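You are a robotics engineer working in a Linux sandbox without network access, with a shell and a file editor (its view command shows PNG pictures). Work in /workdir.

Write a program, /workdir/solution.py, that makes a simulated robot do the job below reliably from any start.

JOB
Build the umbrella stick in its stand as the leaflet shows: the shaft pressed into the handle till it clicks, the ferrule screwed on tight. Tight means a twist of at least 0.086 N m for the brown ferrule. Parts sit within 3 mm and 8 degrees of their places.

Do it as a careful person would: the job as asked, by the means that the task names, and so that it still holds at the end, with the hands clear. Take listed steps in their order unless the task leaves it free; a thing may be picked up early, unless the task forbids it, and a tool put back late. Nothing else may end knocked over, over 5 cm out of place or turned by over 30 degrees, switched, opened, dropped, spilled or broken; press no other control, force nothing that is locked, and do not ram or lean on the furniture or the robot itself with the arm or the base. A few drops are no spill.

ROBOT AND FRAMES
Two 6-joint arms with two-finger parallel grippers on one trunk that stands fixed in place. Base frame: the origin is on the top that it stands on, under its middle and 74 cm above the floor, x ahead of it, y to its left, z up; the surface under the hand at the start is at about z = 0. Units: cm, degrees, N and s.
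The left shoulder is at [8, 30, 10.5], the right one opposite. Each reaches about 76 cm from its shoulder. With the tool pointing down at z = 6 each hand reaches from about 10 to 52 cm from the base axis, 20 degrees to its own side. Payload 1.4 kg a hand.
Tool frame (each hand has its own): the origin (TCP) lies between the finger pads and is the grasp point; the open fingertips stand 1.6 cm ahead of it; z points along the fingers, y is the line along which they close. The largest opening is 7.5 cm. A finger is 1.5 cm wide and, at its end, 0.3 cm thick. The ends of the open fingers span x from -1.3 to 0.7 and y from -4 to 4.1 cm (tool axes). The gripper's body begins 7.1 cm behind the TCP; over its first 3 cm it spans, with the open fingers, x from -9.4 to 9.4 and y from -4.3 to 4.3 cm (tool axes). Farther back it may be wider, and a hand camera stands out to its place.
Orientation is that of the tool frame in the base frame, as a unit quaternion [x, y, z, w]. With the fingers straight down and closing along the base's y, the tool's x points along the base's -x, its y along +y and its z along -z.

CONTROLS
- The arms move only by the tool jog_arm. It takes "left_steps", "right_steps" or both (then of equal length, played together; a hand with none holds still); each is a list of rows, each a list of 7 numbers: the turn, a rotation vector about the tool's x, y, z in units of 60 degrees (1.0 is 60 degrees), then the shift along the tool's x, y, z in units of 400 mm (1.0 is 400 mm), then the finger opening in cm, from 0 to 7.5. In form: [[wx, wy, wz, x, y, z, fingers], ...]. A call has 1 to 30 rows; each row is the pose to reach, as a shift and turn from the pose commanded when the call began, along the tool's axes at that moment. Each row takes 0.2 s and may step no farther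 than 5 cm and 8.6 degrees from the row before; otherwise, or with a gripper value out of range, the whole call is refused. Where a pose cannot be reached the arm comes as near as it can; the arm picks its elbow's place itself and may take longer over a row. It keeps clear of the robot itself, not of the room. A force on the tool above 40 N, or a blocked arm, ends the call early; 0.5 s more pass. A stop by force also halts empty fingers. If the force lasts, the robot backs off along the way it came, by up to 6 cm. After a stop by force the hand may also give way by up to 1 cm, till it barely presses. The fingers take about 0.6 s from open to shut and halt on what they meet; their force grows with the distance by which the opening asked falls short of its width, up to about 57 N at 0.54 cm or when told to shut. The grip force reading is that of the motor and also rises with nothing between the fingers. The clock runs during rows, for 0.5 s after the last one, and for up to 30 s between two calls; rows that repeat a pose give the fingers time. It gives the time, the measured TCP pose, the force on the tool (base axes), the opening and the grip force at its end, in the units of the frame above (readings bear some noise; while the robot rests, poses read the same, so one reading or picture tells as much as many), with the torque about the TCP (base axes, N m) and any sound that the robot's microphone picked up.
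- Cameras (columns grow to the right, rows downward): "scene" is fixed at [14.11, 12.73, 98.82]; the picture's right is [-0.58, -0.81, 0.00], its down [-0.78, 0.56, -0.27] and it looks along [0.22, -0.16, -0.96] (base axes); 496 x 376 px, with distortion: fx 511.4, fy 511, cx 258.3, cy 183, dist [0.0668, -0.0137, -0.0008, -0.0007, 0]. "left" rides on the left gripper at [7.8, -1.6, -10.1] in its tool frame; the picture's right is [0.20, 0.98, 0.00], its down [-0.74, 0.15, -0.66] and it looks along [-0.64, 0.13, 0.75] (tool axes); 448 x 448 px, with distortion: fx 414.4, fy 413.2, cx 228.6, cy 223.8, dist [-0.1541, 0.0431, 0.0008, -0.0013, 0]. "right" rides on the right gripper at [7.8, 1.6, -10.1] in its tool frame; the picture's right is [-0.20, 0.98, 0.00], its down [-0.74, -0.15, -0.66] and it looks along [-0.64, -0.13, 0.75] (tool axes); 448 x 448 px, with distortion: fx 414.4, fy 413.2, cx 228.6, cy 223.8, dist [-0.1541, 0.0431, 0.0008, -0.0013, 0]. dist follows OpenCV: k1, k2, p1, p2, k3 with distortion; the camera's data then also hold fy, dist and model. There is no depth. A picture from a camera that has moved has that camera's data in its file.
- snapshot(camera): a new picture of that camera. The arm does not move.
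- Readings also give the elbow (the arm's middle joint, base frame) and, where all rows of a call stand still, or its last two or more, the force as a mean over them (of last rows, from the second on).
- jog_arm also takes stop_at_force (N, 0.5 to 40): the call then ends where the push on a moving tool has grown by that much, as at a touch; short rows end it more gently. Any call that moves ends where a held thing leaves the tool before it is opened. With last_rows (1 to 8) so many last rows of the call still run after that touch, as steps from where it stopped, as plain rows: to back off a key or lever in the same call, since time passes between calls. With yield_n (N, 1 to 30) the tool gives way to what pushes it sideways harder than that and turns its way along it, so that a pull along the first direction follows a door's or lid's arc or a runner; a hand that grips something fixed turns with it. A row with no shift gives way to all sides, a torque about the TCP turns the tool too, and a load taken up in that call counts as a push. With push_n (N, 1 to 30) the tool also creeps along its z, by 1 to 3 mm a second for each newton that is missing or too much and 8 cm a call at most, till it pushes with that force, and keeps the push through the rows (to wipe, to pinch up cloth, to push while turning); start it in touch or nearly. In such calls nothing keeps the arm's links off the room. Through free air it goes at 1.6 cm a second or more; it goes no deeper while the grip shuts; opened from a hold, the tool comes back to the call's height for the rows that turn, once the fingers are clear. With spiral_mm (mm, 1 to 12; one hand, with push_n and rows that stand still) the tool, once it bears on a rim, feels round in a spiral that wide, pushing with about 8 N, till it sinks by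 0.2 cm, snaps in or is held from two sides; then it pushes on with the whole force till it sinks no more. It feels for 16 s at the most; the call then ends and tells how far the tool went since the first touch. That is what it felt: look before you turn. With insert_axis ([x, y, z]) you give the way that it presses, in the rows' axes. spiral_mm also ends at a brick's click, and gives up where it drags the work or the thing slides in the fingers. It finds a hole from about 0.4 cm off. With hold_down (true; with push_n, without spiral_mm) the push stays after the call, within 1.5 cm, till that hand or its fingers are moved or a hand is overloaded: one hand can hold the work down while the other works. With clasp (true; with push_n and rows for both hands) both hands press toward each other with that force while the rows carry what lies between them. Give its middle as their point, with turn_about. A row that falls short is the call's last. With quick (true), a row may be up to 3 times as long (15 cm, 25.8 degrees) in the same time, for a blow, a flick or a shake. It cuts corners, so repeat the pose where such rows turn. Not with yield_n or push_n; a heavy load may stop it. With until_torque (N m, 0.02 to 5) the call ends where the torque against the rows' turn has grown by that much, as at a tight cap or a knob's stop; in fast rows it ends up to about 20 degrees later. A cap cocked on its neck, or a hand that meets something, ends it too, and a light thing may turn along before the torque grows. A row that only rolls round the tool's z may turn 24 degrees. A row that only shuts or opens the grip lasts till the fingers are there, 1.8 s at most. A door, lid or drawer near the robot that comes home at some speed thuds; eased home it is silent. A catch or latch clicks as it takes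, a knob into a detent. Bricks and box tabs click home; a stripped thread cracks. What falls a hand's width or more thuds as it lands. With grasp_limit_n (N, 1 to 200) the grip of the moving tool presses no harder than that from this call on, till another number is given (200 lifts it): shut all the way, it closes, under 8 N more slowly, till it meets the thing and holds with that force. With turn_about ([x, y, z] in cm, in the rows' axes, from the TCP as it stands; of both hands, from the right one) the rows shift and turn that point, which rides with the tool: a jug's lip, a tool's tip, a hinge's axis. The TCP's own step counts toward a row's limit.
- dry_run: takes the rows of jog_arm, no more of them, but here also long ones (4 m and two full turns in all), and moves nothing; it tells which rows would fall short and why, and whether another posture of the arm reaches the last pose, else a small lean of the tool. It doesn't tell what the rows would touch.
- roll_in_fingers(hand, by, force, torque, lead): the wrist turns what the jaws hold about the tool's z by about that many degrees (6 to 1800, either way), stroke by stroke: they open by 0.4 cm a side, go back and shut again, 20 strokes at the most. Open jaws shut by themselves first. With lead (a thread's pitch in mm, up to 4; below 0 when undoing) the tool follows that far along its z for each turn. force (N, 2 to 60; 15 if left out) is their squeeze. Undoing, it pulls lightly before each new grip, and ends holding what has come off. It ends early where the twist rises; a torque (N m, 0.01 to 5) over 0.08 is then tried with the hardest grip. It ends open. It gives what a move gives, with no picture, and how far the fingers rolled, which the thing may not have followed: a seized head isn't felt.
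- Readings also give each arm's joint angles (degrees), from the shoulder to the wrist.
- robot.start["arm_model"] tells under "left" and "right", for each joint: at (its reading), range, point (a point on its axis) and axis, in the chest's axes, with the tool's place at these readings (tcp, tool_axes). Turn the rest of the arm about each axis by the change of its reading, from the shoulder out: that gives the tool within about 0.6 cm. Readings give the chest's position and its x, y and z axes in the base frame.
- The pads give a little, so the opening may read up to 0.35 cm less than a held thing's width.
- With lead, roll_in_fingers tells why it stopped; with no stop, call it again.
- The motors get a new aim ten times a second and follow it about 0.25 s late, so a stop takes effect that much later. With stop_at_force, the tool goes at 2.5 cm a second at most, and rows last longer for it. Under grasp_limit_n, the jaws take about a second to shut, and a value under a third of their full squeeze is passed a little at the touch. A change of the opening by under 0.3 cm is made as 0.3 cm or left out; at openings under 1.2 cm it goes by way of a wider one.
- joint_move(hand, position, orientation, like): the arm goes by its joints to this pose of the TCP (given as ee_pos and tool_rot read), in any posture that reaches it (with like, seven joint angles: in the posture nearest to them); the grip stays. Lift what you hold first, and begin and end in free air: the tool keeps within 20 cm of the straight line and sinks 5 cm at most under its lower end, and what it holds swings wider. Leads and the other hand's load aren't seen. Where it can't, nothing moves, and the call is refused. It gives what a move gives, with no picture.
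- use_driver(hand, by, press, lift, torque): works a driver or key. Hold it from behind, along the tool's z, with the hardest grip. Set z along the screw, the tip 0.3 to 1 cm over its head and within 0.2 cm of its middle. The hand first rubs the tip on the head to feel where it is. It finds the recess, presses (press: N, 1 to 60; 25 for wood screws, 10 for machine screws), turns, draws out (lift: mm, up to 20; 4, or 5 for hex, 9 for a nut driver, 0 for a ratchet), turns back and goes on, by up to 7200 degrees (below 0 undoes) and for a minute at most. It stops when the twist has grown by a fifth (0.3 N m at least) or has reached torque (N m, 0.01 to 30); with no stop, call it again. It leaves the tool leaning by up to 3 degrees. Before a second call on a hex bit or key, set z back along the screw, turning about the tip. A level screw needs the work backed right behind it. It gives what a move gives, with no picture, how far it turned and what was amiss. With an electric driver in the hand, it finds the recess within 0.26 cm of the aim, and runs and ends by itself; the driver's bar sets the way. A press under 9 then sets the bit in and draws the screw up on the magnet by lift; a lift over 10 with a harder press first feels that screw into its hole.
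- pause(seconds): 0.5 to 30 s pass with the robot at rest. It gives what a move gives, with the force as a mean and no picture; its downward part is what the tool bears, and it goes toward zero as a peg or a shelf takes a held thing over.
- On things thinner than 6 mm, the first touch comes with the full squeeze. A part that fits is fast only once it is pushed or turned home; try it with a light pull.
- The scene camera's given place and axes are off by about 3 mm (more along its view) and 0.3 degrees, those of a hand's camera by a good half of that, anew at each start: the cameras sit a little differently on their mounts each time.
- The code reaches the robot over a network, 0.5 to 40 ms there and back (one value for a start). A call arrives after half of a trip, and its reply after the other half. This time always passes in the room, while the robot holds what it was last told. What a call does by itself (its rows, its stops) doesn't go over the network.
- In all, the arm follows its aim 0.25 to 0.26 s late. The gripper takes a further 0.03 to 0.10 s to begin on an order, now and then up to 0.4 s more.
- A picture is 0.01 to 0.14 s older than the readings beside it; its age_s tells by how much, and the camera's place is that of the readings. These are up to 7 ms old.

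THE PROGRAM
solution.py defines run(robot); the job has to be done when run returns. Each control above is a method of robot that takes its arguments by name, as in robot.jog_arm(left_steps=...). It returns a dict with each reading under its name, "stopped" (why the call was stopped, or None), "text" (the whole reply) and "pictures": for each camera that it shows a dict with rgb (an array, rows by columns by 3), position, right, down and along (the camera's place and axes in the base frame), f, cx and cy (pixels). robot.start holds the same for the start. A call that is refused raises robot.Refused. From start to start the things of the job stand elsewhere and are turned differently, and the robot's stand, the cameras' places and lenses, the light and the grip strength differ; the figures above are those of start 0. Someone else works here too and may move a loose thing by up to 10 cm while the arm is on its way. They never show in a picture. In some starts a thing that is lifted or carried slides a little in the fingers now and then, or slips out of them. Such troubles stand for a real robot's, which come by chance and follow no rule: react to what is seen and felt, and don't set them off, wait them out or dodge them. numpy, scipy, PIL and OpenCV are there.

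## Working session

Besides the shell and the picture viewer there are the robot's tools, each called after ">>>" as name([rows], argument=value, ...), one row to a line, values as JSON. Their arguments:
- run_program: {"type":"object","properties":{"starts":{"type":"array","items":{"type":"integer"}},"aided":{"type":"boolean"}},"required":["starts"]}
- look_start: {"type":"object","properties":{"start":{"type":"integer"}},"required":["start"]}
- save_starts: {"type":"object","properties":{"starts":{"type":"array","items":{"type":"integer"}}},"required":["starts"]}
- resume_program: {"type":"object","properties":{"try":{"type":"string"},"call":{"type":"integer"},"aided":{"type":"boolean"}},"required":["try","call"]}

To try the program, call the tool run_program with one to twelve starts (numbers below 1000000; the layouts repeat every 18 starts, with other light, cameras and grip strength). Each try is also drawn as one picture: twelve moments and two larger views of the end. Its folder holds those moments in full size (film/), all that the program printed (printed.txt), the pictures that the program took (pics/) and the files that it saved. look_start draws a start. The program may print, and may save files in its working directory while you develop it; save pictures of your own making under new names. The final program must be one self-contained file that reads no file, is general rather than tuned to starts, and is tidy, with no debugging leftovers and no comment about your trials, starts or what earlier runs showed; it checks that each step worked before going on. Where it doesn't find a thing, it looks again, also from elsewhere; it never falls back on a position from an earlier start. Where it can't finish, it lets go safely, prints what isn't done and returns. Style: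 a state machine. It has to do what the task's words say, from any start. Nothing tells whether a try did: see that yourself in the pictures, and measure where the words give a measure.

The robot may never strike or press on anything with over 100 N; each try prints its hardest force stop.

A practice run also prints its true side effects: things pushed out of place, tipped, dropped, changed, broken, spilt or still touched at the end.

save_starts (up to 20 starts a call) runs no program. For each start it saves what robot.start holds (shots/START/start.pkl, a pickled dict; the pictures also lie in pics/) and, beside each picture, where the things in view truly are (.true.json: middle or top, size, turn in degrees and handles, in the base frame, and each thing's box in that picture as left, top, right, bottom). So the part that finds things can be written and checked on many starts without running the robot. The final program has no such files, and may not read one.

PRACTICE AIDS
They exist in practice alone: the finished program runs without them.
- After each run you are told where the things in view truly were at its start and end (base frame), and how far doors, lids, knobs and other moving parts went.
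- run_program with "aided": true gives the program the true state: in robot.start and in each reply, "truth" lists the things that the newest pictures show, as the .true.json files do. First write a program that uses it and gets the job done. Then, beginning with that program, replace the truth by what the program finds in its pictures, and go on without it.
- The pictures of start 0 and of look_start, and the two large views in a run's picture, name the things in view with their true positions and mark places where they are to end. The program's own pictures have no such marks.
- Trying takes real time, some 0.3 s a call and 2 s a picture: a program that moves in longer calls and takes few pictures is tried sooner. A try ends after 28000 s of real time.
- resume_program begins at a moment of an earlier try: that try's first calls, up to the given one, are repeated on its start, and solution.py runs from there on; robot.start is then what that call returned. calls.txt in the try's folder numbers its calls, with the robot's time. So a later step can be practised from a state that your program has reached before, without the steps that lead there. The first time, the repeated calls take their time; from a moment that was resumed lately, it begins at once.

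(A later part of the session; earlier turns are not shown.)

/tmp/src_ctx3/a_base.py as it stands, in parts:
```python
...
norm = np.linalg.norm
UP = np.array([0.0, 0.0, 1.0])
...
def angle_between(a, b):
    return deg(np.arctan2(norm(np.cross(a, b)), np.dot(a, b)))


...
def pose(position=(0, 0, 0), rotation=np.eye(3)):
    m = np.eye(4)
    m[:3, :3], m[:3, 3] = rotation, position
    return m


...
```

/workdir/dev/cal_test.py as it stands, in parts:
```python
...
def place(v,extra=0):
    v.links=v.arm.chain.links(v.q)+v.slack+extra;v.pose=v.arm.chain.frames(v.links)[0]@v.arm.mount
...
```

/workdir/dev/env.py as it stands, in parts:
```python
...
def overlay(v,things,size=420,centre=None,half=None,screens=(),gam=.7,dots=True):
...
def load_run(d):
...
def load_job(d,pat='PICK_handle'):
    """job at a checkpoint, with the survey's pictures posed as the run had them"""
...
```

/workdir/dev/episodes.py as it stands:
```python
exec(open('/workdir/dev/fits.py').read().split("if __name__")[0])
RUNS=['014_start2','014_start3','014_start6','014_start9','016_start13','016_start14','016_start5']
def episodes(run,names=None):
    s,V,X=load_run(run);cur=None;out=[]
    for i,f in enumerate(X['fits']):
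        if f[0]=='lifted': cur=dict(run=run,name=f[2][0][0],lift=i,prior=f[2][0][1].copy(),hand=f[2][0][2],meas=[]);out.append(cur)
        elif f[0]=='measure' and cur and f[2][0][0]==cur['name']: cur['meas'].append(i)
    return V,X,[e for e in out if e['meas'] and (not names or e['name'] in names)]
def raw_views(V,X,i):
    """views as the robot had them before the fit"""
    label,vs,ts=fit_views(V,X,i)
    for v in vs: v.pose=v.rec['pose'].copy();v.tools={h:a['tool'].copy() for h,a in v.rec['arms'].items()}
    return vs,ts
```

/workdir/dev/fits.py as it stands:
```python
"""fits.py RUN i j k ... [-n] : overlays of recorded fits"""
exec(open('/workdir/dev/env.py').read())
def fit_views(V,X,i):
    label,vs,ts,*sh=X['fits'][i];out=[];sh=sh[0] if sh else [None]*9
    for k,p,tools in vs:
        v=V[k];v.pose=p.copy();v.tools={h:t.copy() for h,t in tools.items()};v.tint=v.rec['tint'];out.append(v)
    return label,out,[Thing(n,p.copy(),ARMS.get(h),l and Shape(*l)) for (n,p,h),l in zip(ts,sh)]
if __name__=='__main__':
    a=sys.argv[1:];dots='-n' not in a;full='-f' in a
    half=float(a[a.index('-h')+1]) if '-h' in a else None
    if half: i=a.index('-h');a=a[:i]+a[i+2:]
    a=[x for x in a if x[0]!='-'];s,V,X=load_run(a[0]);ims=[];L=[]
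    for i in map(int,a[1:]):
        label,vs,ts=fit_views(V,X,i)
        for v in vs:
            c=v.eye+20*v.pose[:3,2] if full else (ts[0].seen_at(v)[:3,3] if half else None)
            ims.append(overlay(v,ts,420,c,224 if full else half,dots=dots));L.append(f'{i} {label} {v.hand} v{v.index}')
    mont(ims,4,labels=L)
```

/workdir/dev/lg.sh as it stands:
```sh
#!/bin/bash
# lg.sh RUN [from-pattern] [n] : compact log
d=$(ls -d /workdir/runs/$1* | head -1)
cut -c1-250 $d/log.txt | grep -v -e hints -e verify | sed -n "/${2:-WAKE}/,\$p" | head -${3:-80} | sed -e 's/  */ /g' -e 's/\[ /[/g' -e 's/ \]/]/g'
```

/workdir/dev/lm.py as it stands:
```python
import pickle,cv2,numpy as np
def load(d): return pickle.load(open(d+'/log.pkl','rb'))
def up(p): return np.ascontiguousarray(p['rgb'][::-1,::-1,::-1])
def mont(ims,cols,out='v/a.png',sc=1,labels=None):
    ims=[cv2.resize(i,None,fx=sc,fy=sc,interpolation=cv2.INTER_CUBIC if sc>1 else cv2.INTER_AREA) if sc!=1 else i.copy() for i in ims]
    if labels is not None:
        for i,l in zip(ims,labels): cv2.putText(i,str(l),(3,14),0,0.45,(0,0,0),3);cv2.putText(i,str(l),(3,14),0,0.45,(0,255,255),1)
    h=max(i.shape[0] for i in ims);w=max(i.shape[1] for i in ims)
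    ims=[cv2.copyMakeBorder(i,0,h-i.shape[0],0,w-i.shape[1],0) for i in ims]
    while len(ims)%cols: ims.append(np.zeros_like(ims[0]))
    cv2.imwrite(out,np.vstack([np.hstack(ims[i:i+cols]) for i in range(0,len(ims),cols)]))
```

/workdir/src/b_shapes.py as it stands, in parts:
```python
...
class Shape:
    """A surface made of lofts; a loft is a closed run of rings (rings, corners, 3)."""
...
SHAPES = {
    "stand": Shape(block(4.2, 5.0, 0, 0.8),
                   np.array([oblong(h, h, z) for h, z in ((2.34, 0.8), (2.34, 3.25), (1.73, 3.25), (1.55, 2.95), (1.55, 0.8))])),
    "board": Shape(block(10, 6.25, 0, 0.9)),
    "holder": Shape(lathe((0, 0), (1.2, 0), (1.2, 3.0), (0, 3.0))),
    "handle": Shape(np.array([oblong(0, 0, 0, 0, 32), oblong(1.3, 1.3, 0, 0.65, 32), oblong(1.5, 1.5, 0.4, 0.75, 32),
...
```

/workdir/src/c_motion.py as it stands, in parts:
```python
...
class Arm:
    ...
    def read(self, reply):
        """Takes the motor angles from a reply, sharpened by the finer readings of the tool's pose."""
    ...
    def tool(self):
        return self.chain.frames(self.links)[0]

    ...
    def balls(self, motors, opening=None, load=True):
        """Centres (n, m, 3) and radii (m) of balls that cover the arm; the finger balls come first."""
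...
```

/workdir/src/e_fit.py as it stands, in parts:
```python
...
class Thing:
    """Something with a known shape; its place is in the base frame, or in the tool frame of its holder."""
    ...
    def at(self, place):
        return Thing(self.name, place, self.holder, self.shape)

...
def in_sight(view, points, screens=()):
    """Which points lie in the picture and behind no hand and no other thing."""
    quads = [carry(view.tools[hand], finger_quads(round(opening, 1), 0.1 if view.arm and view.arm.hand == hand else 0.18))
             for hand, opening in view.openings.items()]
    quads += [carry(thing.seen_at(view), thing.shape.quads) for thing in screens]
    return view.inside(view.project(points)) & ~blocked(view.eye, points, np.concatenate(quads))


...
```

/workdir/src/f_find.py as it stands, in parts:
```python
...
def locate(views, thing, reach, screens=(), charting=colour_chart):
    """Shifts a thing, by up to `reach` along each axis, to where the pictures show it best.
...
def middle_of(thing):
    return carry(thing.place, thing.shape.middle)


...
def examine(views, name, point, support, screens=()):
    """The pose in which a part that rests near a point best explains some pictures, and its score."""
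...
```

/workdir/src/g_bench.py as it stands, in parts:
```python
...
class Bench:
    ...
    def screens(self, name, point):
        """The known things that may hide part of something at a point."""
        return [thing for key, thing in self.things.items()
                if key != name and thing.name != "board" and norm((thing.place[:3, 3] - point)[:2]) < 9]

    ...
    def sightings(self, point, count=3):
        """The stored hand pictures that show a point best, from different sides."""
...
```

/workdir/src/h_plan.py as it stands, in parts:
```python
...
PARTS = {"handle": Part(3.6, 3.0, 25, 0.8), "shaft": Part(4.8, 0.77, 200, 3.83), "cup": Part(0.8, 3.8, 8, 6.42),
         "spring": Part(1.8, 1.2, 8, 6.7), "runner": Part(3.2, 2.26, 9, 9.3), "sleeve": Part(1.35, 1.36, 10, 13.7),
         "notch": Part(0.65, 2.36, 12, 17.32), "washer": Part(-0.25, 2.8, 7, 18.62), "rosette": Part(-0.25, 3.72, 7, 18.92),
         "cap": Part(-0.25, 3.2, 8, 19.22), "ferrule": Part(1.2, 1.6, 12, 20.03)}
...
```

```bash
cd /workdir; dev/lg.sh 016_start5 "== PICK ferrule" 60 | cut -c1-220; ls runs/016_start5; cat runs/016_start5/printed.txt
```

```text
[690 1030s] == PICK ferrule
[690 1030s] grasp right True lean 38 world 38 az -0 open 3.3 [42.01 -19.92 -0.06]
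[694 1040s] glance 133 0.6 [-0.02 -0.06 -0.01] [0. -0. -0.81] <43.4 -19.6 1.9 t0 y-27>
[696 1042s] glance 134 0.54 [0.01 -0.02 0.03] [0. 0. -0.13] <43.4 -19.6 1.9 t0 y-27>
[700 1048s] gripped 1.53 8.3
[702 1052s] lifted 135 1.53 0.54 <43.3 -19.9 6.6 t1 y-27>
[702 1052s] == THREAD ferrule
[706 1061s] measure 136 0.15/0.15/0.45 held [-0.03 -0. -0.09] 0.2 target [-0.04 0.13 -0.09] [-0.1 -0.1] [0.9 0.7 0.9 0.6] rel [0.06 -0.25 23.79] tilt 0.7 <35.1 4.3 25.7 t0 y25>
[709 1065s] measure 137 0.16/0.28/0.46 held [-0.12 -0.01 0.08] -7.0 target [0.02 -0.04 0.07] [-0.3 -0.3] [0.9 0.6 0.4 0.6] rel [0.33 0.17 21.63] tilt 6.4 <35.3 4.6 23.5 t0 y25>
[709 1065s] settle 0 6.9
[717 1077s] settle 8 1.3
[719 1077s] measure 138 0.13/0.17/1.00 held [-0.26 -0.04 0.24] -19.1 target [-0.18 0.13 -0.06] [-0.7 -0.3] [0.4 0.5 0.3 0.6] rel [0.34 0.1 21.51] tilt 19.2 <35.2 4.4 23.4 t6 y24>
[719 1077s] settle 0 10.2
[727 1100s] settle 8 9.6
[729 1100s] measure 139 0.11/0.12/1.00 held [0.4 -0. 0.22] 3.4 target [0.09 -0.14 0.09] [-0.3 -0.4] [0.4 0.2 0.4 0.2] rel [0.2 0.44 19.72] tilt 9.3 <35.3 5.2 22.0 t13 y25>
[729 1100s] settle 0 6.1
[737 1119s] settle 8 27.9
[739 1119s] measure 140 0.12/0.13/1.00 held [-0.82 0.03 0.16] -18.3 target [-0.04 -0. -0.02] [-0.6 -0.6] [0.5 0.5 0.1 0.6] rel [1.35 1.87 21.16] tilt 30.6 <35.9 5.8 23.2 t9 y27>
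[739 1119s] settle 0 26.0
[747 1150s] settle 8 20.7
[749 1150s] measure 141 0.26/0.26/1.00 held [0.15 0. 0.1] 0.4 target [-0.1 0.08 0.2] [-1.2 0.2] [0.4 0.5 0.3 0.6] rel [0.28 0.51 19.92] tilt 26.8 <34.7 4.6 22.5 t1 y35>
[749 1150s] settle 0 10.9
[757 1182s] settle 8 19.3
[758 1184s] sank -0.79 dq [0.14 -1.26 2.52 -1.59 -0.2 0.03] [0.8 1.9 4.9]
[760 1184s] measure 142 0.22/0.22/0.39 held [-0.03 0.14 -0.24] -2.4 target [-0.37 0.58 -0.33] [-1.9 0.8] [0.3 0.5 0.4 0.5] rel [0.05 0.38 20.12] tilt 28.3 <34.2 5.3 22.3 t3 y37>
[760 1184s] enter 0 depth 1.21 beside 0.38
[761 1186s] == SCREW ferrule
[772 1217s] stroke 8 [0.09 0.03 0.09 0.1] 0.077 9.6 <34.0 4.3 23.1 t2 y-53> <34.6 4.4 12.6 t2 y-109>
[781 1237s] stroke 8 [0.12 0.12 0.1 0.12] 0.115 10.3 <33.3 4.5 23.1 t5 y-141> <34.1 4.5 13.5 t5 y-110>
[790 1256s] stroke 8 [0.07 0.12 0.09 0.11] 0.097 6.9 <34.5 4.5 22.6 t2 y132> <34.7 4.5 12.9 t2 y-112>
[799 1276s] stroke 8 [0.12 0.1 0.13 0.1] 0.116 10.0 <34.6 4.6 22.5 t1 y44> <34.8 4.5 12.9 t1 y-112>
[808 1295s] stroke 8 [0.07 0.07 0.1 0.12] 0.091 10.3 <34.6 4.6 22.8 t1 y-46> <34.8 4.5 13.2 t1 y-113>
[817 1314s] stroke 8 [0.11 0.13 0.15 0.09] 0.119 9.1 <33.8 4.5 22.9 t3 y-130> <34.4 4.5 13.3 t3 y-111>
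[826 1333s] stroke 8 [0.09 0.07 0.13 0.13] 0.107 11.8 <34.5 4.5 22.6 t1 y144> <34.8 4.5 13.0 t1 y-113>
[835 1352s] stroke 8 [0.09 0.07 0.13 0.13] 0.103 10.3 <34.7 4.6 22.8 t1 y59> <34.8 4.5 13.2 t1 y-113>
[844 1372s] stroke 8 [0.11 0.1 0.1 0.14] 0.112 10.6 <34.6 4.7 22.6 t1 y-26> <34.8 4.6 13.0 t1 y-113>
[853 1391s] stroke 8 [0.08 0.12 0.14 0.13] 0.117 9.4 <34.3 4.6 22.6 t2 y-113> <34.6 4.5 13.1 t2 y-112>
[862 1410s] stroke 8 [0.11 0.09 0.1 0.15] 0.115 10.2 <34.4 4.6 22.5 t2 y160> <34.7 4.6 13.0 t2 y-112>
[871 1430s] stroke 8 [0.1 0.07 0.12 0.11] 0.1 7.3 <34.4 4.7 22.3 t2 y74> <34.7 4.6 12.8 t2 y-111>
[880 1450s] stroke 36 [0.05 0.1 0.08 0.09] 0.083 30.3 <34.8 4.6 22.1 t1 y-14> <34.9 4.5 12.6 t1 y-113>
[889 1469s] stroke 36 [0.08 0.12 0.11 0.11] 0.105 34.6 <34.8 4.7 22.3 t1 y-104> <34.9 4.6 12.9 t1 y-112>
[898 1488s] stroke 36 [0.1 0.08 0.08 0.14] 0.099 34.5 <34.8 4.6 22.0 t1 y167> <34.9 4.6 12.6 t1 y-113>
[907 1507s] stroke 36 [0.11 0.12 0.11 0.11] 0.112 32.9 <34.8 4.7 22.2 t1 y77> <34.9 4.6 12.8 t1 y-112>
[916 1526s] stroke 36 [0.08 0.08 0.15 0.11] 0.106 33.3 <34.9 4.7 22.3 t1 y-11> <34.9 4.6 13.0 t1 y-114>
[925 1545s] stroke 36 [0.1 0.16 0.23 0.33] 0.205 33.2 <34.6 4.7 21.9 t1 y-92> <34.8 4.6 12.6 t1 y-117>
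[934 1565s] stroke 36 [0.25 0.28 0.26 0.28] 0.266 30.6 <34.7 4.6 21.9 t1 y-98> <34.9 4.6 12.6 t1 y-117>
[943 1584s] stroke 36 [0.25 0.26 0.26 0.32] 0.27 30.0 <34.6 4.6 21.9 t1 y-105> <34.8 4.6 12.6 t1 y-117>
[944 1586s] twists [0. -0.02 -0. -0.01 0.01 0. 0.1 0.16 0.16]
[949 1594s] turned back <34.4 4.3 22.1 t2 y-89> <34.7 4.4 12.8 t2 y-101>
[951 1598s] == CHECK ferrule
[953 1598s] on stand [0.21 0.07] 143 <35.0 4.5 21.9 t0 y-92> <35.0 4.5 3.6 t0 y-88>
[958 1605s] on stand [0.3 0.1] 144 <35.0 4.5 21.9 t0 y-92> <35.0 4.5 3.6 t0 y-88>
[958 1605s] == NEXT ferrule
[958 1605s] == FINISH ferrule
calls.txt
ck_0007_SURVEY_None.pkl
ck_0083_NEXT_None.pkl
ck_0083_PICK_handle.pkl
ck_0095_SEAT_handle.pkl
ck_0111_RECOVER_handle.pkl
ck_0113_CHECK_handle.pkl
ck_0115_NEXT_handle.pkl
ck_0115_PICK_shaft.pkl
ck_0121_RECOVER_shaft.pkl
ck_0123_FIND_shaft.pkl
ck_0129_PICK_shaft.pkl
ck_0142_INSERT_shaft.pkl
ck_0164_PRESS_shaft.pkl
ck_0186_CHECK_shaft.pkl
ck_0188_NEXT_shaft.pkl
ck_0188_PICK_cup.pkl
ck_0201_THREAD_cup.pkl
ck_0236_CHECK_cup.pkl
ck_0238_NEXT_cup.pkl
ck_0238_PICK_spring.pkl
ck_0252_THREAD_spring.pkl
ck_0308_CHECK_spring.pkl
ck_0310_NEXT_spring.pkl
ck_0310_PICK_runner.pkl
ck_0321_THREAD_runner.pkl
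ck_0359_CHECK_runner.pkl
ck_0361_NEXT_runner.pkl
ck_0361_PICK_sleeve.pkl
ck_0372_THREAD_sleeve.pkl
ck_0497_RECOVER_sleeve.pkl
ck_0499_CHECK_sleeve.pkl
ck_0506_NEXT_sleeve.pkl
ck_0506_PICK_notch.pkl
ck_0518_THREAD_notch.pkl
ck_0571_CHECK_notch.pkl
ck_0573_NEXT_notch.pkl
ck_0573_PICK_washer.pkl
ck_0585_THREAD_washer.pkl
ck_0616_CHECK_washer.pkl
ck_0618_NEXT_washer.pkl
ck_0618_PICK_rosette.pkl
ck_0634_THREAD_rosette.pkl
ck_0655_CHECK_rosette.pkl
ck_0657_NEXT_rosette.pkl
ck_0657_PICK_cap.pkl
ck_0670_THREAD_cap.pkl
ck_0688_CHECK_cap.pkl
ck_0690_NEXT_cap.pkl
ck_0690_PICK_ferrule.pkl
ck_0702_THREAD_ferrule.pkl
ck_0761_SCREW_ferrule.pkl
ck_0951_CHECK_ferrule.pkl
ck_0958_FINISH_ferrule.pkl
ck_0958_NEXT_ferrule.pkl
film
film.png
log.txt
pics
printed.txt
solution.py
views.pkl
Handle: a move ended early: out of reach.
Shaft: it is no longer where it was.
Sleeve: a straight move is out of reach.
Ferrule: twist 0.16 N m.
The umbrella stick is built.
```

```bash
cd /workdir; cat > /tmp/u2.py <<'E'
exec(open('/workdir/dev/episodes.py').read())
ORDER=list(PARTS)
def stack(names,place):
    names=[n for n in names[1:] if n!='spring'] or names
    return Thing(names[0],place.copy(),shape=Shape(*[l+UP*PARTS[n].seat for n in names for l in SHAPES[n].lofts]))
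for run in RUNS[int(sys.argv[1])::2]:
    s,V,X=load_run(run)
    for i,f in enumerate(X['fits']):
        if f[0]!='check': continue
        label,vs,(p,t)=fit_views(V,X,i);name=p.name;k=ORDER.index(name)
        if k<2: continue
        row=''
        for n,below in ((name,ORDER[:k]),)+(((ORDER[k+1],ORDER[:k+1]),) if k<10 else ()):
            row+=' || '+n[:4]
            for v in vs:
                T=stack(below,t.place);th=Thing(n,T.place@pose(UP*PARTS[n].seat));T.shape.middle=middle_of(th)-T.place[:3,3]
                a=locate([v],T,(.8,.8,.3),[th],edge_chart)[0];th.place=T.place@pose(UP*PARTS[n].seat)
                e=locate([v],th.at(th.place),(.2,.2,.2),[T],edge_chart)[0]
                c=locate([v],th.at(th.place),(.2,.2,.2),[T])[0]
                row+=' | %2d e%2d c%2d'%(100*a,100*e,100*c)
        print(run[-7:],str(i).rjust(3),row,flush=True)
E
(python3 /tmp/u2.py 0 > /tmp/o0 &  python3 /tmp/u2.py 1 > /tmp/o1; wait); cat /tmp/o0 /tmp/o1 | sort -k4,4
```

```text
_start5 132  || cap | 61 e76 c35 | 62 e72 c40 || ferr | 61 e21 c 0 | 63 e17 c 0
_start5  30  || cup | 75 e 0 c 0 | 64 e84 c86 || spri | 77 e 0 c 0 | 70 e37 c 5
start13  35  || cup | 51 e79 c91 | 73 e 0 c 0 || spri | 63 e37 c 0 | 73 e 0 c 0
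start14  43  || cup | 45 e25 c 1 | 53 e 0 c 0 || spri | 35 e37 c20 | 52 e 0 c 0
start14  44  || cup | 45 e35 c 0 | 40 e23 c 0 || spri | 42 e40 c12 | 28 e38 c10
start14  55  || cup | 63 e77 c87 | 69 e 0 c 0 || spri | 70 e35 c 4 | 70 e 0 c 0
_start5 143  || ferr |  0 e 0 c 0 | 53 e79 c20
_start5 144  || ferr | 61 e78 c34 | 56 e78 c24
_start5 104  || notc | 64 e66 c69 | 54 e66 c72 || wash | 62 e62 c 1 | 54 e34 c 0
start14 116  || notc | 69 e58 c85 | 67 e64 c76 || wash | 65 e39 c 5 | 65 e40 c 1
_start5 124  || rose | 57 e77 c83 | 62 e75 c82 || cap | 59 e46 c 7 | 62 e36 c 8
start14 139  || rose | 62 e76 c88 | 65 e74 c81 || cap | 64 e44 c 8 | 66 e36 c 7
_start5  58  || runn | 79 e68 c73 | 69 e65 c71 || slee | 65 e47 c29 | 67 e31 c25
start14  81  || runn | 78 e58 c78 | 59 e61 c70 || slee | 65 e39 c35 | 59 e24 c21
_start5  90  || slee | 53 e32 c 7 | 51 e32 c21 || notc | 50 e36 c 4 | 46 e34 c 5
_start5  91  || slee | 55 e38 c28 | 48 e35 c29 || notc | 54 e16 c 5 | 47 e25 c 8
start14  92  || slee | 74 e71 c36 | 69 e78 c64 || notc | 70 e12 c 5 | 71 e 6 c 3
_start5  46  || spri | 66 e75 c51 | 75 e 0 c 0 || runn | 63 e30 c 9 | 75 e16 c 0
start13  49  || spri | 64 e72 c54 | 71 e 0 c 0 || runn | 60 e26 c10 | 70 e 0 c 0
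start14  67  || spri | 68 e68 c45 | 72 e 0 c 0 || runn | 65 e24 c 8 | 69 e37 c 0
_start5 115  || wash | 60 e74 c75 | 61 e74 c56 || rose | 62 e33 c 0 | 62 e35 c 0
start14 130  || wash | 61 e71 c74 | 68 e74 c62 || rose | 64 e46 c 0 | 69 e37 c 0
```

```bash
cd /workdir; python3 - <<'E'
import json,collections
for n in range(18):
    T=json.load(open(f'shots/{n}/pics/000_scene.true.json'))['things']
    kit=('square blue handle','yellow tip cup','buffer spring','slim runner','white stop sleeve','top notch','green felt washer','red rosette','silver top cap','short shaft','brown ferrule')
    print(n,[ (t['name'],[round(x) for x in t.get('centre',t.get('top',[0,0,0]))[:2]]) for t in T if t['name'] not in kit][:14])
E
cat > /tmp/u3.py <<'E'
exec(open('/workdir/dev/env.py').read())
job,s,V,X=load_job('016_start14','NEXT_None')
b=job.bench;ims=[]
for p in ([27.66,-25.26,1.56],[43.27,-36.33,.9],[14,-15,.9]):
    p=np.array(p);vs=b.sightings(p)
    if not vs: continue
    sc,t=examine(vs,'cup',p,b.support,b.screens('cup',p));print(sc,[ (locate([v],t.at(t.place),(.1,.1,.1),(),edge_chart)[0]) for v in vs])
    ims+=[overlay(v,[t],300,half=90) for v in vs]
mont(ims,4)
E
python3 /tmp/u3.py
```

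```text
0 [('red upper shell', [41, -31]), ('teal upper shell', [41, -26]), ('yellow upper shell', [41, -36]), ('shell board', [35, -31]), ('teal lower shell', [30, -31])]
1 [('red upper shell', [41, -31]), ('teal upper shell', [41, -26]), ('yellow upper shell', [41, -36]), ('shell board', [35, -31]), ('teal lower shell', [30, -31])]
2 [('red upper shell', [41, -31]), ('teal upper shell', [41, -26]), ('yellow upper shell', [41, -36]), ('shell board', [35, -31]), ('teal lower shell', [30, -31])]
3 [('teal upper shell', [36, -30]), ('red upper shell', [36, -36]), ('yellow upper shell', [36, -42]), ('shell board', [30, -36]), ('yellow lower shell', [25, -30])]
4 [('red upper shell', [41, -31]), ('teal upper shell', [41, -26]), ('peg board', [41, 22]), ('yellow upper shell', [41, -36]), ('shell board', [35, -31])]
5 [('red upper shell', [41, -31]), ('teal upper shell', [41, -26]), ('yellow upper shell', [41, -36]), ('shell board', [35, -31]), ('teal lower shell', [30, -31])]
6 [('teal upper shell', [41, -30]), ('red upper shell', [41, -36]), ('shell board', [35, -36]), ('yellow lower shell', [30, -30]), ('yellow upper shell', [41, -42])]
7 [('red upper shell', [41, -31]), ('teal upper shell', [41, -26]), ('yellow upper shell', [41, -36]), ('shell board', [35, -31]), ('teal lower shell', [30, -31])]
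8 [('red upper shell', [41, -31]), ('teal upper shell', [41, -26]), ('yellow upper shell', [41, -36]), ('shell board', [35, -31]), ('teal lower shell', [30, -31])]
9 [('teal upper shell', [41, -30]), ('red upper shell', [41, -36]), ('shell board', [35, -36]), ('yellow lower shell', [30, -30]), ('yellow upper shell', [41, -42])]
10 [('red upper shell', [41, -31]), ('teal upper shell', [41, -26]), ('yellow upper shell', [41, -36]), ('shell board', [35, -31]), ('teal lower shell', [30, -31])]
11 [('teal upper shell', [36, -30]), ('red upper shell', [36, -36]), ('yellow upper shell', [36, -42]), ('shell board', [30, -36]), ('peg board', [30, 18])]
12 [('red upper shell', [41, -31]), ('teal upper shell', [41, -26]), ('yellow upper shell', [41, -36]), ('peg board', [40, 20]), ('shell board', [35, -31])]
13 [('teal upper shell', [36, -30]), ('red upper shell', [36, -36]), ('yellow upper shell', [36, -42]), ('shell board', [30, -36]), ('yellow lower shell', [25, -30])]
14 [('red upper shell', [41, -31]), ('teal upper shell', [41, -26]), ('yellow upper shell', [41, -36]), ('shell board', [35, -31]), ('peg board', [33, 24])]
15 [('teal upper shell', [36, -30]), ('red upper shell', [36, -36]), ('yellow upper shell', [36, -42]), ('shell board', [30, -36]), ('yellow lower shell', [25, -30])]
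16 [('teal upper shell', [36, -30]), ('red upper shell', [36, -36]), ('yellow upper shell', [36, -42]), ('shell board', [30, -36]), ('yellow lower shell', [25, -30])]
17 [('red upper shell', [36, -31]), ('teal upper shell', [36, -26]), ('yellow upper shell', [36, -36]), ('peg board', [34, 23]), ('shell board', [30, -31])]
0.5984695851802826 [np.float64(0.4420216977596283), np.float64(0.6399393081665039)]
0.46621426939964294 [np.float64(0.26544874906539917), np.float64(0.32352858781814575)]
0.9023494720458984 [np.float64(0.8565675020217896)]
```

View /workdir/v/a.png

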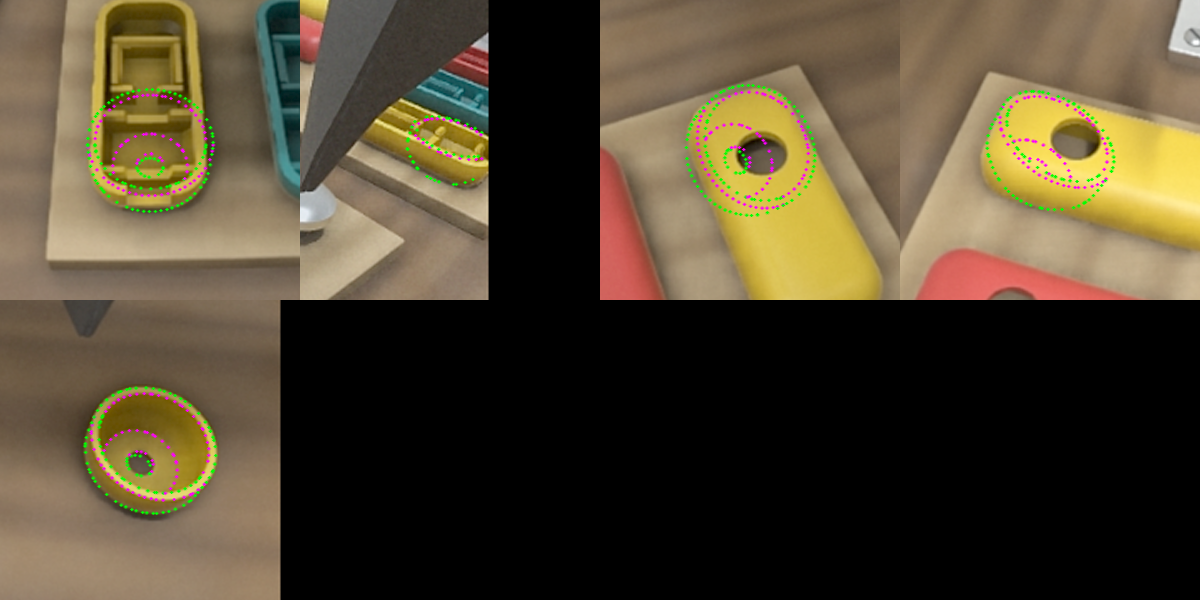

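```bash
cd /workdir; cat > /tmp/u4.py <<'E'
exec(open('/workdir/dev/env.py').read())
job,s,V,X=load_job('016_start7','NEXT_None')
b=job.bench;ims=[];t=b.things['handle'];p=middle_of(t);print(p,t.place[:3,2])
vs=[v for v in b.views if in_sight(v,p[None])[0] and norm(v.eye-p)<45]
L=[]
for v in vs[:12]:
    ims.append(overlay(v,[t],300,dots=False));L.append('%d %.0f d%.0f'%(v.index,angle_between(v.eye-p,t.place[:3,2]),norm(v.eye-p)))
mont(ims,4,labels=L)
E
python3 /tmp/u4.py
```

```text
[36.16 14.48  2.21] [ 0.28  0.96 -0.01]
```

View /workdir/v/a.png

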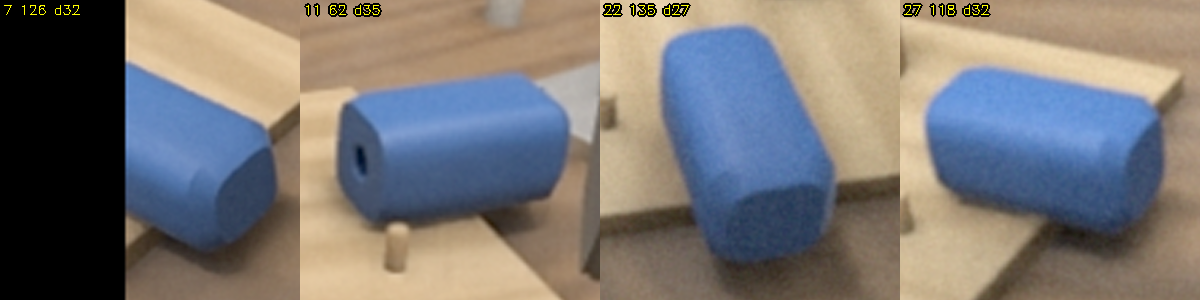

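```bash
cd /workdir; for r in runs/01[2-6]*; do awk '/== PICK/{n=$NF} /gripped/{printf "%s:%s ", n,$4}' $r/log.txt; echo; done; cat > /tmp/u5.py <<'E'
exec(open('/workdir/dev/env.py').read())
job,s,V,X=load_job('016_start5','RECOVER_handle')
rig=job.rig
for c,st in X['states']:
    if c in(108,109,110,111,112,113):
        for a in rig.arms: a.q=st[a.hand][0];a.opening=st[a.hand][3]
        a=rig.left;a.load=None
        cs,r=a.balls(a.q);o=rig.right;c2,r2=o.balls(o.q);D=norm(cs[0][:,None]-c2[0],axis=2)-r[:,None]-r2;i,j=np.unravel_index(D.argmin(),D.shape)
        print(c,D.min().round(2),i,j,len(r),len(r2),cs[0][i],c2[0][j],a.tool[:3,3],o.tool[:3,3])
E
python3 /tmp/u5.py; grep -h "other arm\|robot itself\|meet" runs/*/log.txt | cut -c1-200 | head -20
```

```text
handle:2.96 shaft:0.0 
handle:2.96 shaft:0.65 

handle:2.96 shaft:0.67 shaft:0.66 cup:3.74 spring:1.33 runner:2.18 sleeve:1.15 notch:2.32 washer:2.74 rosette:3.66 cap:3.14 ferrule:1.55 
handle:2.94 shaft:0.67 shaft:0.67 cup:3.74 spring:1.18 runner:2.17 sleeve:1.29 notch:2.3 washer:2.72 rosette:3.69 cap:3.12 ferrule:1.52 
handle:2.96 shaft:0.68 shaft:0.65 cup:3.74 spring:1.19 runner:2.14 sleeve:1.26 notch:2.28 washer:2.72 rosette:3.67 cap:3.09 ferrule:1.53 
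handle:2.94 shaft:0.67 shaft:0.65 cup:3.75 spring:1.2 runner:2.17 sleeve:1.3 notch:2.29 washer:2.71 rosette:3.66 cap:3.11 ferrule:1.53 

runner:2.16 handle:2.94 shaft:0.69 cup:3.75 spring:1.15 runner:2.16 runner:2.16 runner:2.16 runner:2.16 runner:2.16 
notch:2.31 handle:2.94 shaft:0.66 cup:3.37 cup:3.76 spring:1.16 runner:2.15 sleeve:1.29 notch:2.31 notch:2.31 washer:2.71 rosette:3.66 cap:3.14 
handle:2.92 shaft:0.68 cup:3.71 spring:1.16 runner:2.18 sleeve:1.26 notch:2.31 washer:2.75 rosette:3.67 cap:3.09 ferrule:1.53 
handle:2.96 handle:2.96 handle:2.96 handle:2.96 handle:2.94 handle:2.96 handle:2.98 
109 3.12 67 18 86 86 [28.07  4.16 19.35] [28.38 -3.4  20.25] [33.42  4.1   5.65] [33.51 -4.83 10.25]
110 3.16 67 18 86 86 [28.14  4.22 19.3 ] [28.36 -3.38 20.22] [33.49  4.18  5.61] [33.48 -4.81 10.22]
111 3.14 67 18 86 86 [28.13  4.2  19.33] [28.36 -3.38 20.22] [33.47  4.16  5.64] [33.48 -4.81 10.21]
112 2.72 45 3 86 86 [30.13  0.67 10.48] [29.38 -3.55 10.36] [33.48  4.15  5.64] [33.47 -4.8  10.2 ]
113 2.73 46 18 86 86 [30.08  0.93 17.66] [28.34 -3.37 20.18] [28.52  4.22  6.01] [33.45 -4.8  10.18]
[74 125s] REPLY None ["left hand out of reach, approached as far as the arm can: row 12 (row 12: the arm would meet the robot's body; short by 1.1 cm and 1.0 degrees)"]
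[83 134s] REPLY None ["left hand out of reach, approached as far as the arm can: row 6 (row 6: the arm would meet the robot's body; short by 1.3 cm and 3.0 degrees)"]
[201 315s] REPLY None ['right hand out of reach, approached as far as the arm can: row 1 (row 1: the arm would meet the other arm; short by 2.3 cm and 4.0 degrees)']
[202 316s] REPLY None ['right hand out of reach, approached as far as the arm can: row 1 (row 1: the arm would meet the other arm; short by 1.4 cm and 2.0 degrees)']
[203 317s] REPLY None ['right hand out of reach, approached as far as the arm can: row 1 (row 1: the arm would meet the other arm; short by 1.6 cm and 2.0 degrees)']
[204 317s] REPLY None ['right hand out of reach, approached as far as the arm can: row 1 (row 1: the arm would meet the other arm; short by 1.6 cm and 2.0 degrees)']
[205 318s] REPLY None ['right hand out of reach, approached as far as the arm can: row 1 (row 1: the arm would meet the other arm; short by 1.8 cm and 2.0 degrees)']
[206 319s] REPLY None ['right hand out of reach, approached as far as the arm can: row 1 (row 1: the arm would meet the other arm; short by 2.0 cm and 2.0 degrees)']
[207 320s] REPLY None ['right hand out of reach, approached as far as the arm can: row 1 (row 1: the arm would meet the other arm; short by 2.0 cm and 2.0 degrees)']
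[208 320s] REPLY None ['right hand out of reach, approached as far as the arm can: row 1 (row 1: the arm would meet the other arm; short by 2.1 cm and 2.0 degrees)']
[209 321s] REPLY None ['right hand out of reach, approached as far as the arm can: row 1 (row 1: the arm would meet the other arm; short by 2.1 cm and 2.0 degrees)']
[210 322s] REPLY None ['right hand out of reach, approached as far as the arm can: row 1 (row 1: the arm would meet the other arm; short by 2.1 cm and 2.0 degrees)']
[211 322s] REPLY None ['right hand out of reach, approached as far as the arm can: row 1 (row 1: the arm would meet the other arm; short by 2.1 cm and 2.0 degrees)']
[212 323s] REPLY None ['right hand out of reach, approached as far as the arm can: row 1 (row 1: the arm would meet the other arm; short by 2.1 cm and 2.0 degrees)']
[226 342s] REPLY None ['right hand out of reach, approached as far as the arm can: row 17 (row 17: the arm would meet the other arm; short by 0.5 cm and 2.0 degrees)']
[64 139s] REPLY None ["right hand out of reach, approached as far as the arm can: row 8 (row 8: the arm would meet the robot's body; short by 0.4 cm and 1.0 degrees)"]
[60 134s] REPLY None ["left hand out of reach, approached as far as the arm can: row 14 (row 14: the arm would meet the robot's body; short by 0.5 cm and 2.0 degrees)"]
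[73 180s] REPLY None ["right hand out of reach, approached as far as the arm can: row 7 (row 7: the arm would meet the robot's body; short by 0.4 cm and 1.0 degrees)"]
[110 236s] REPLY None ['left hand out of reach, approached as far as the arm can: row 3 (row 3: the arm would meet the other arm; short by 0.4 cm and 0.0 degrees)']
```

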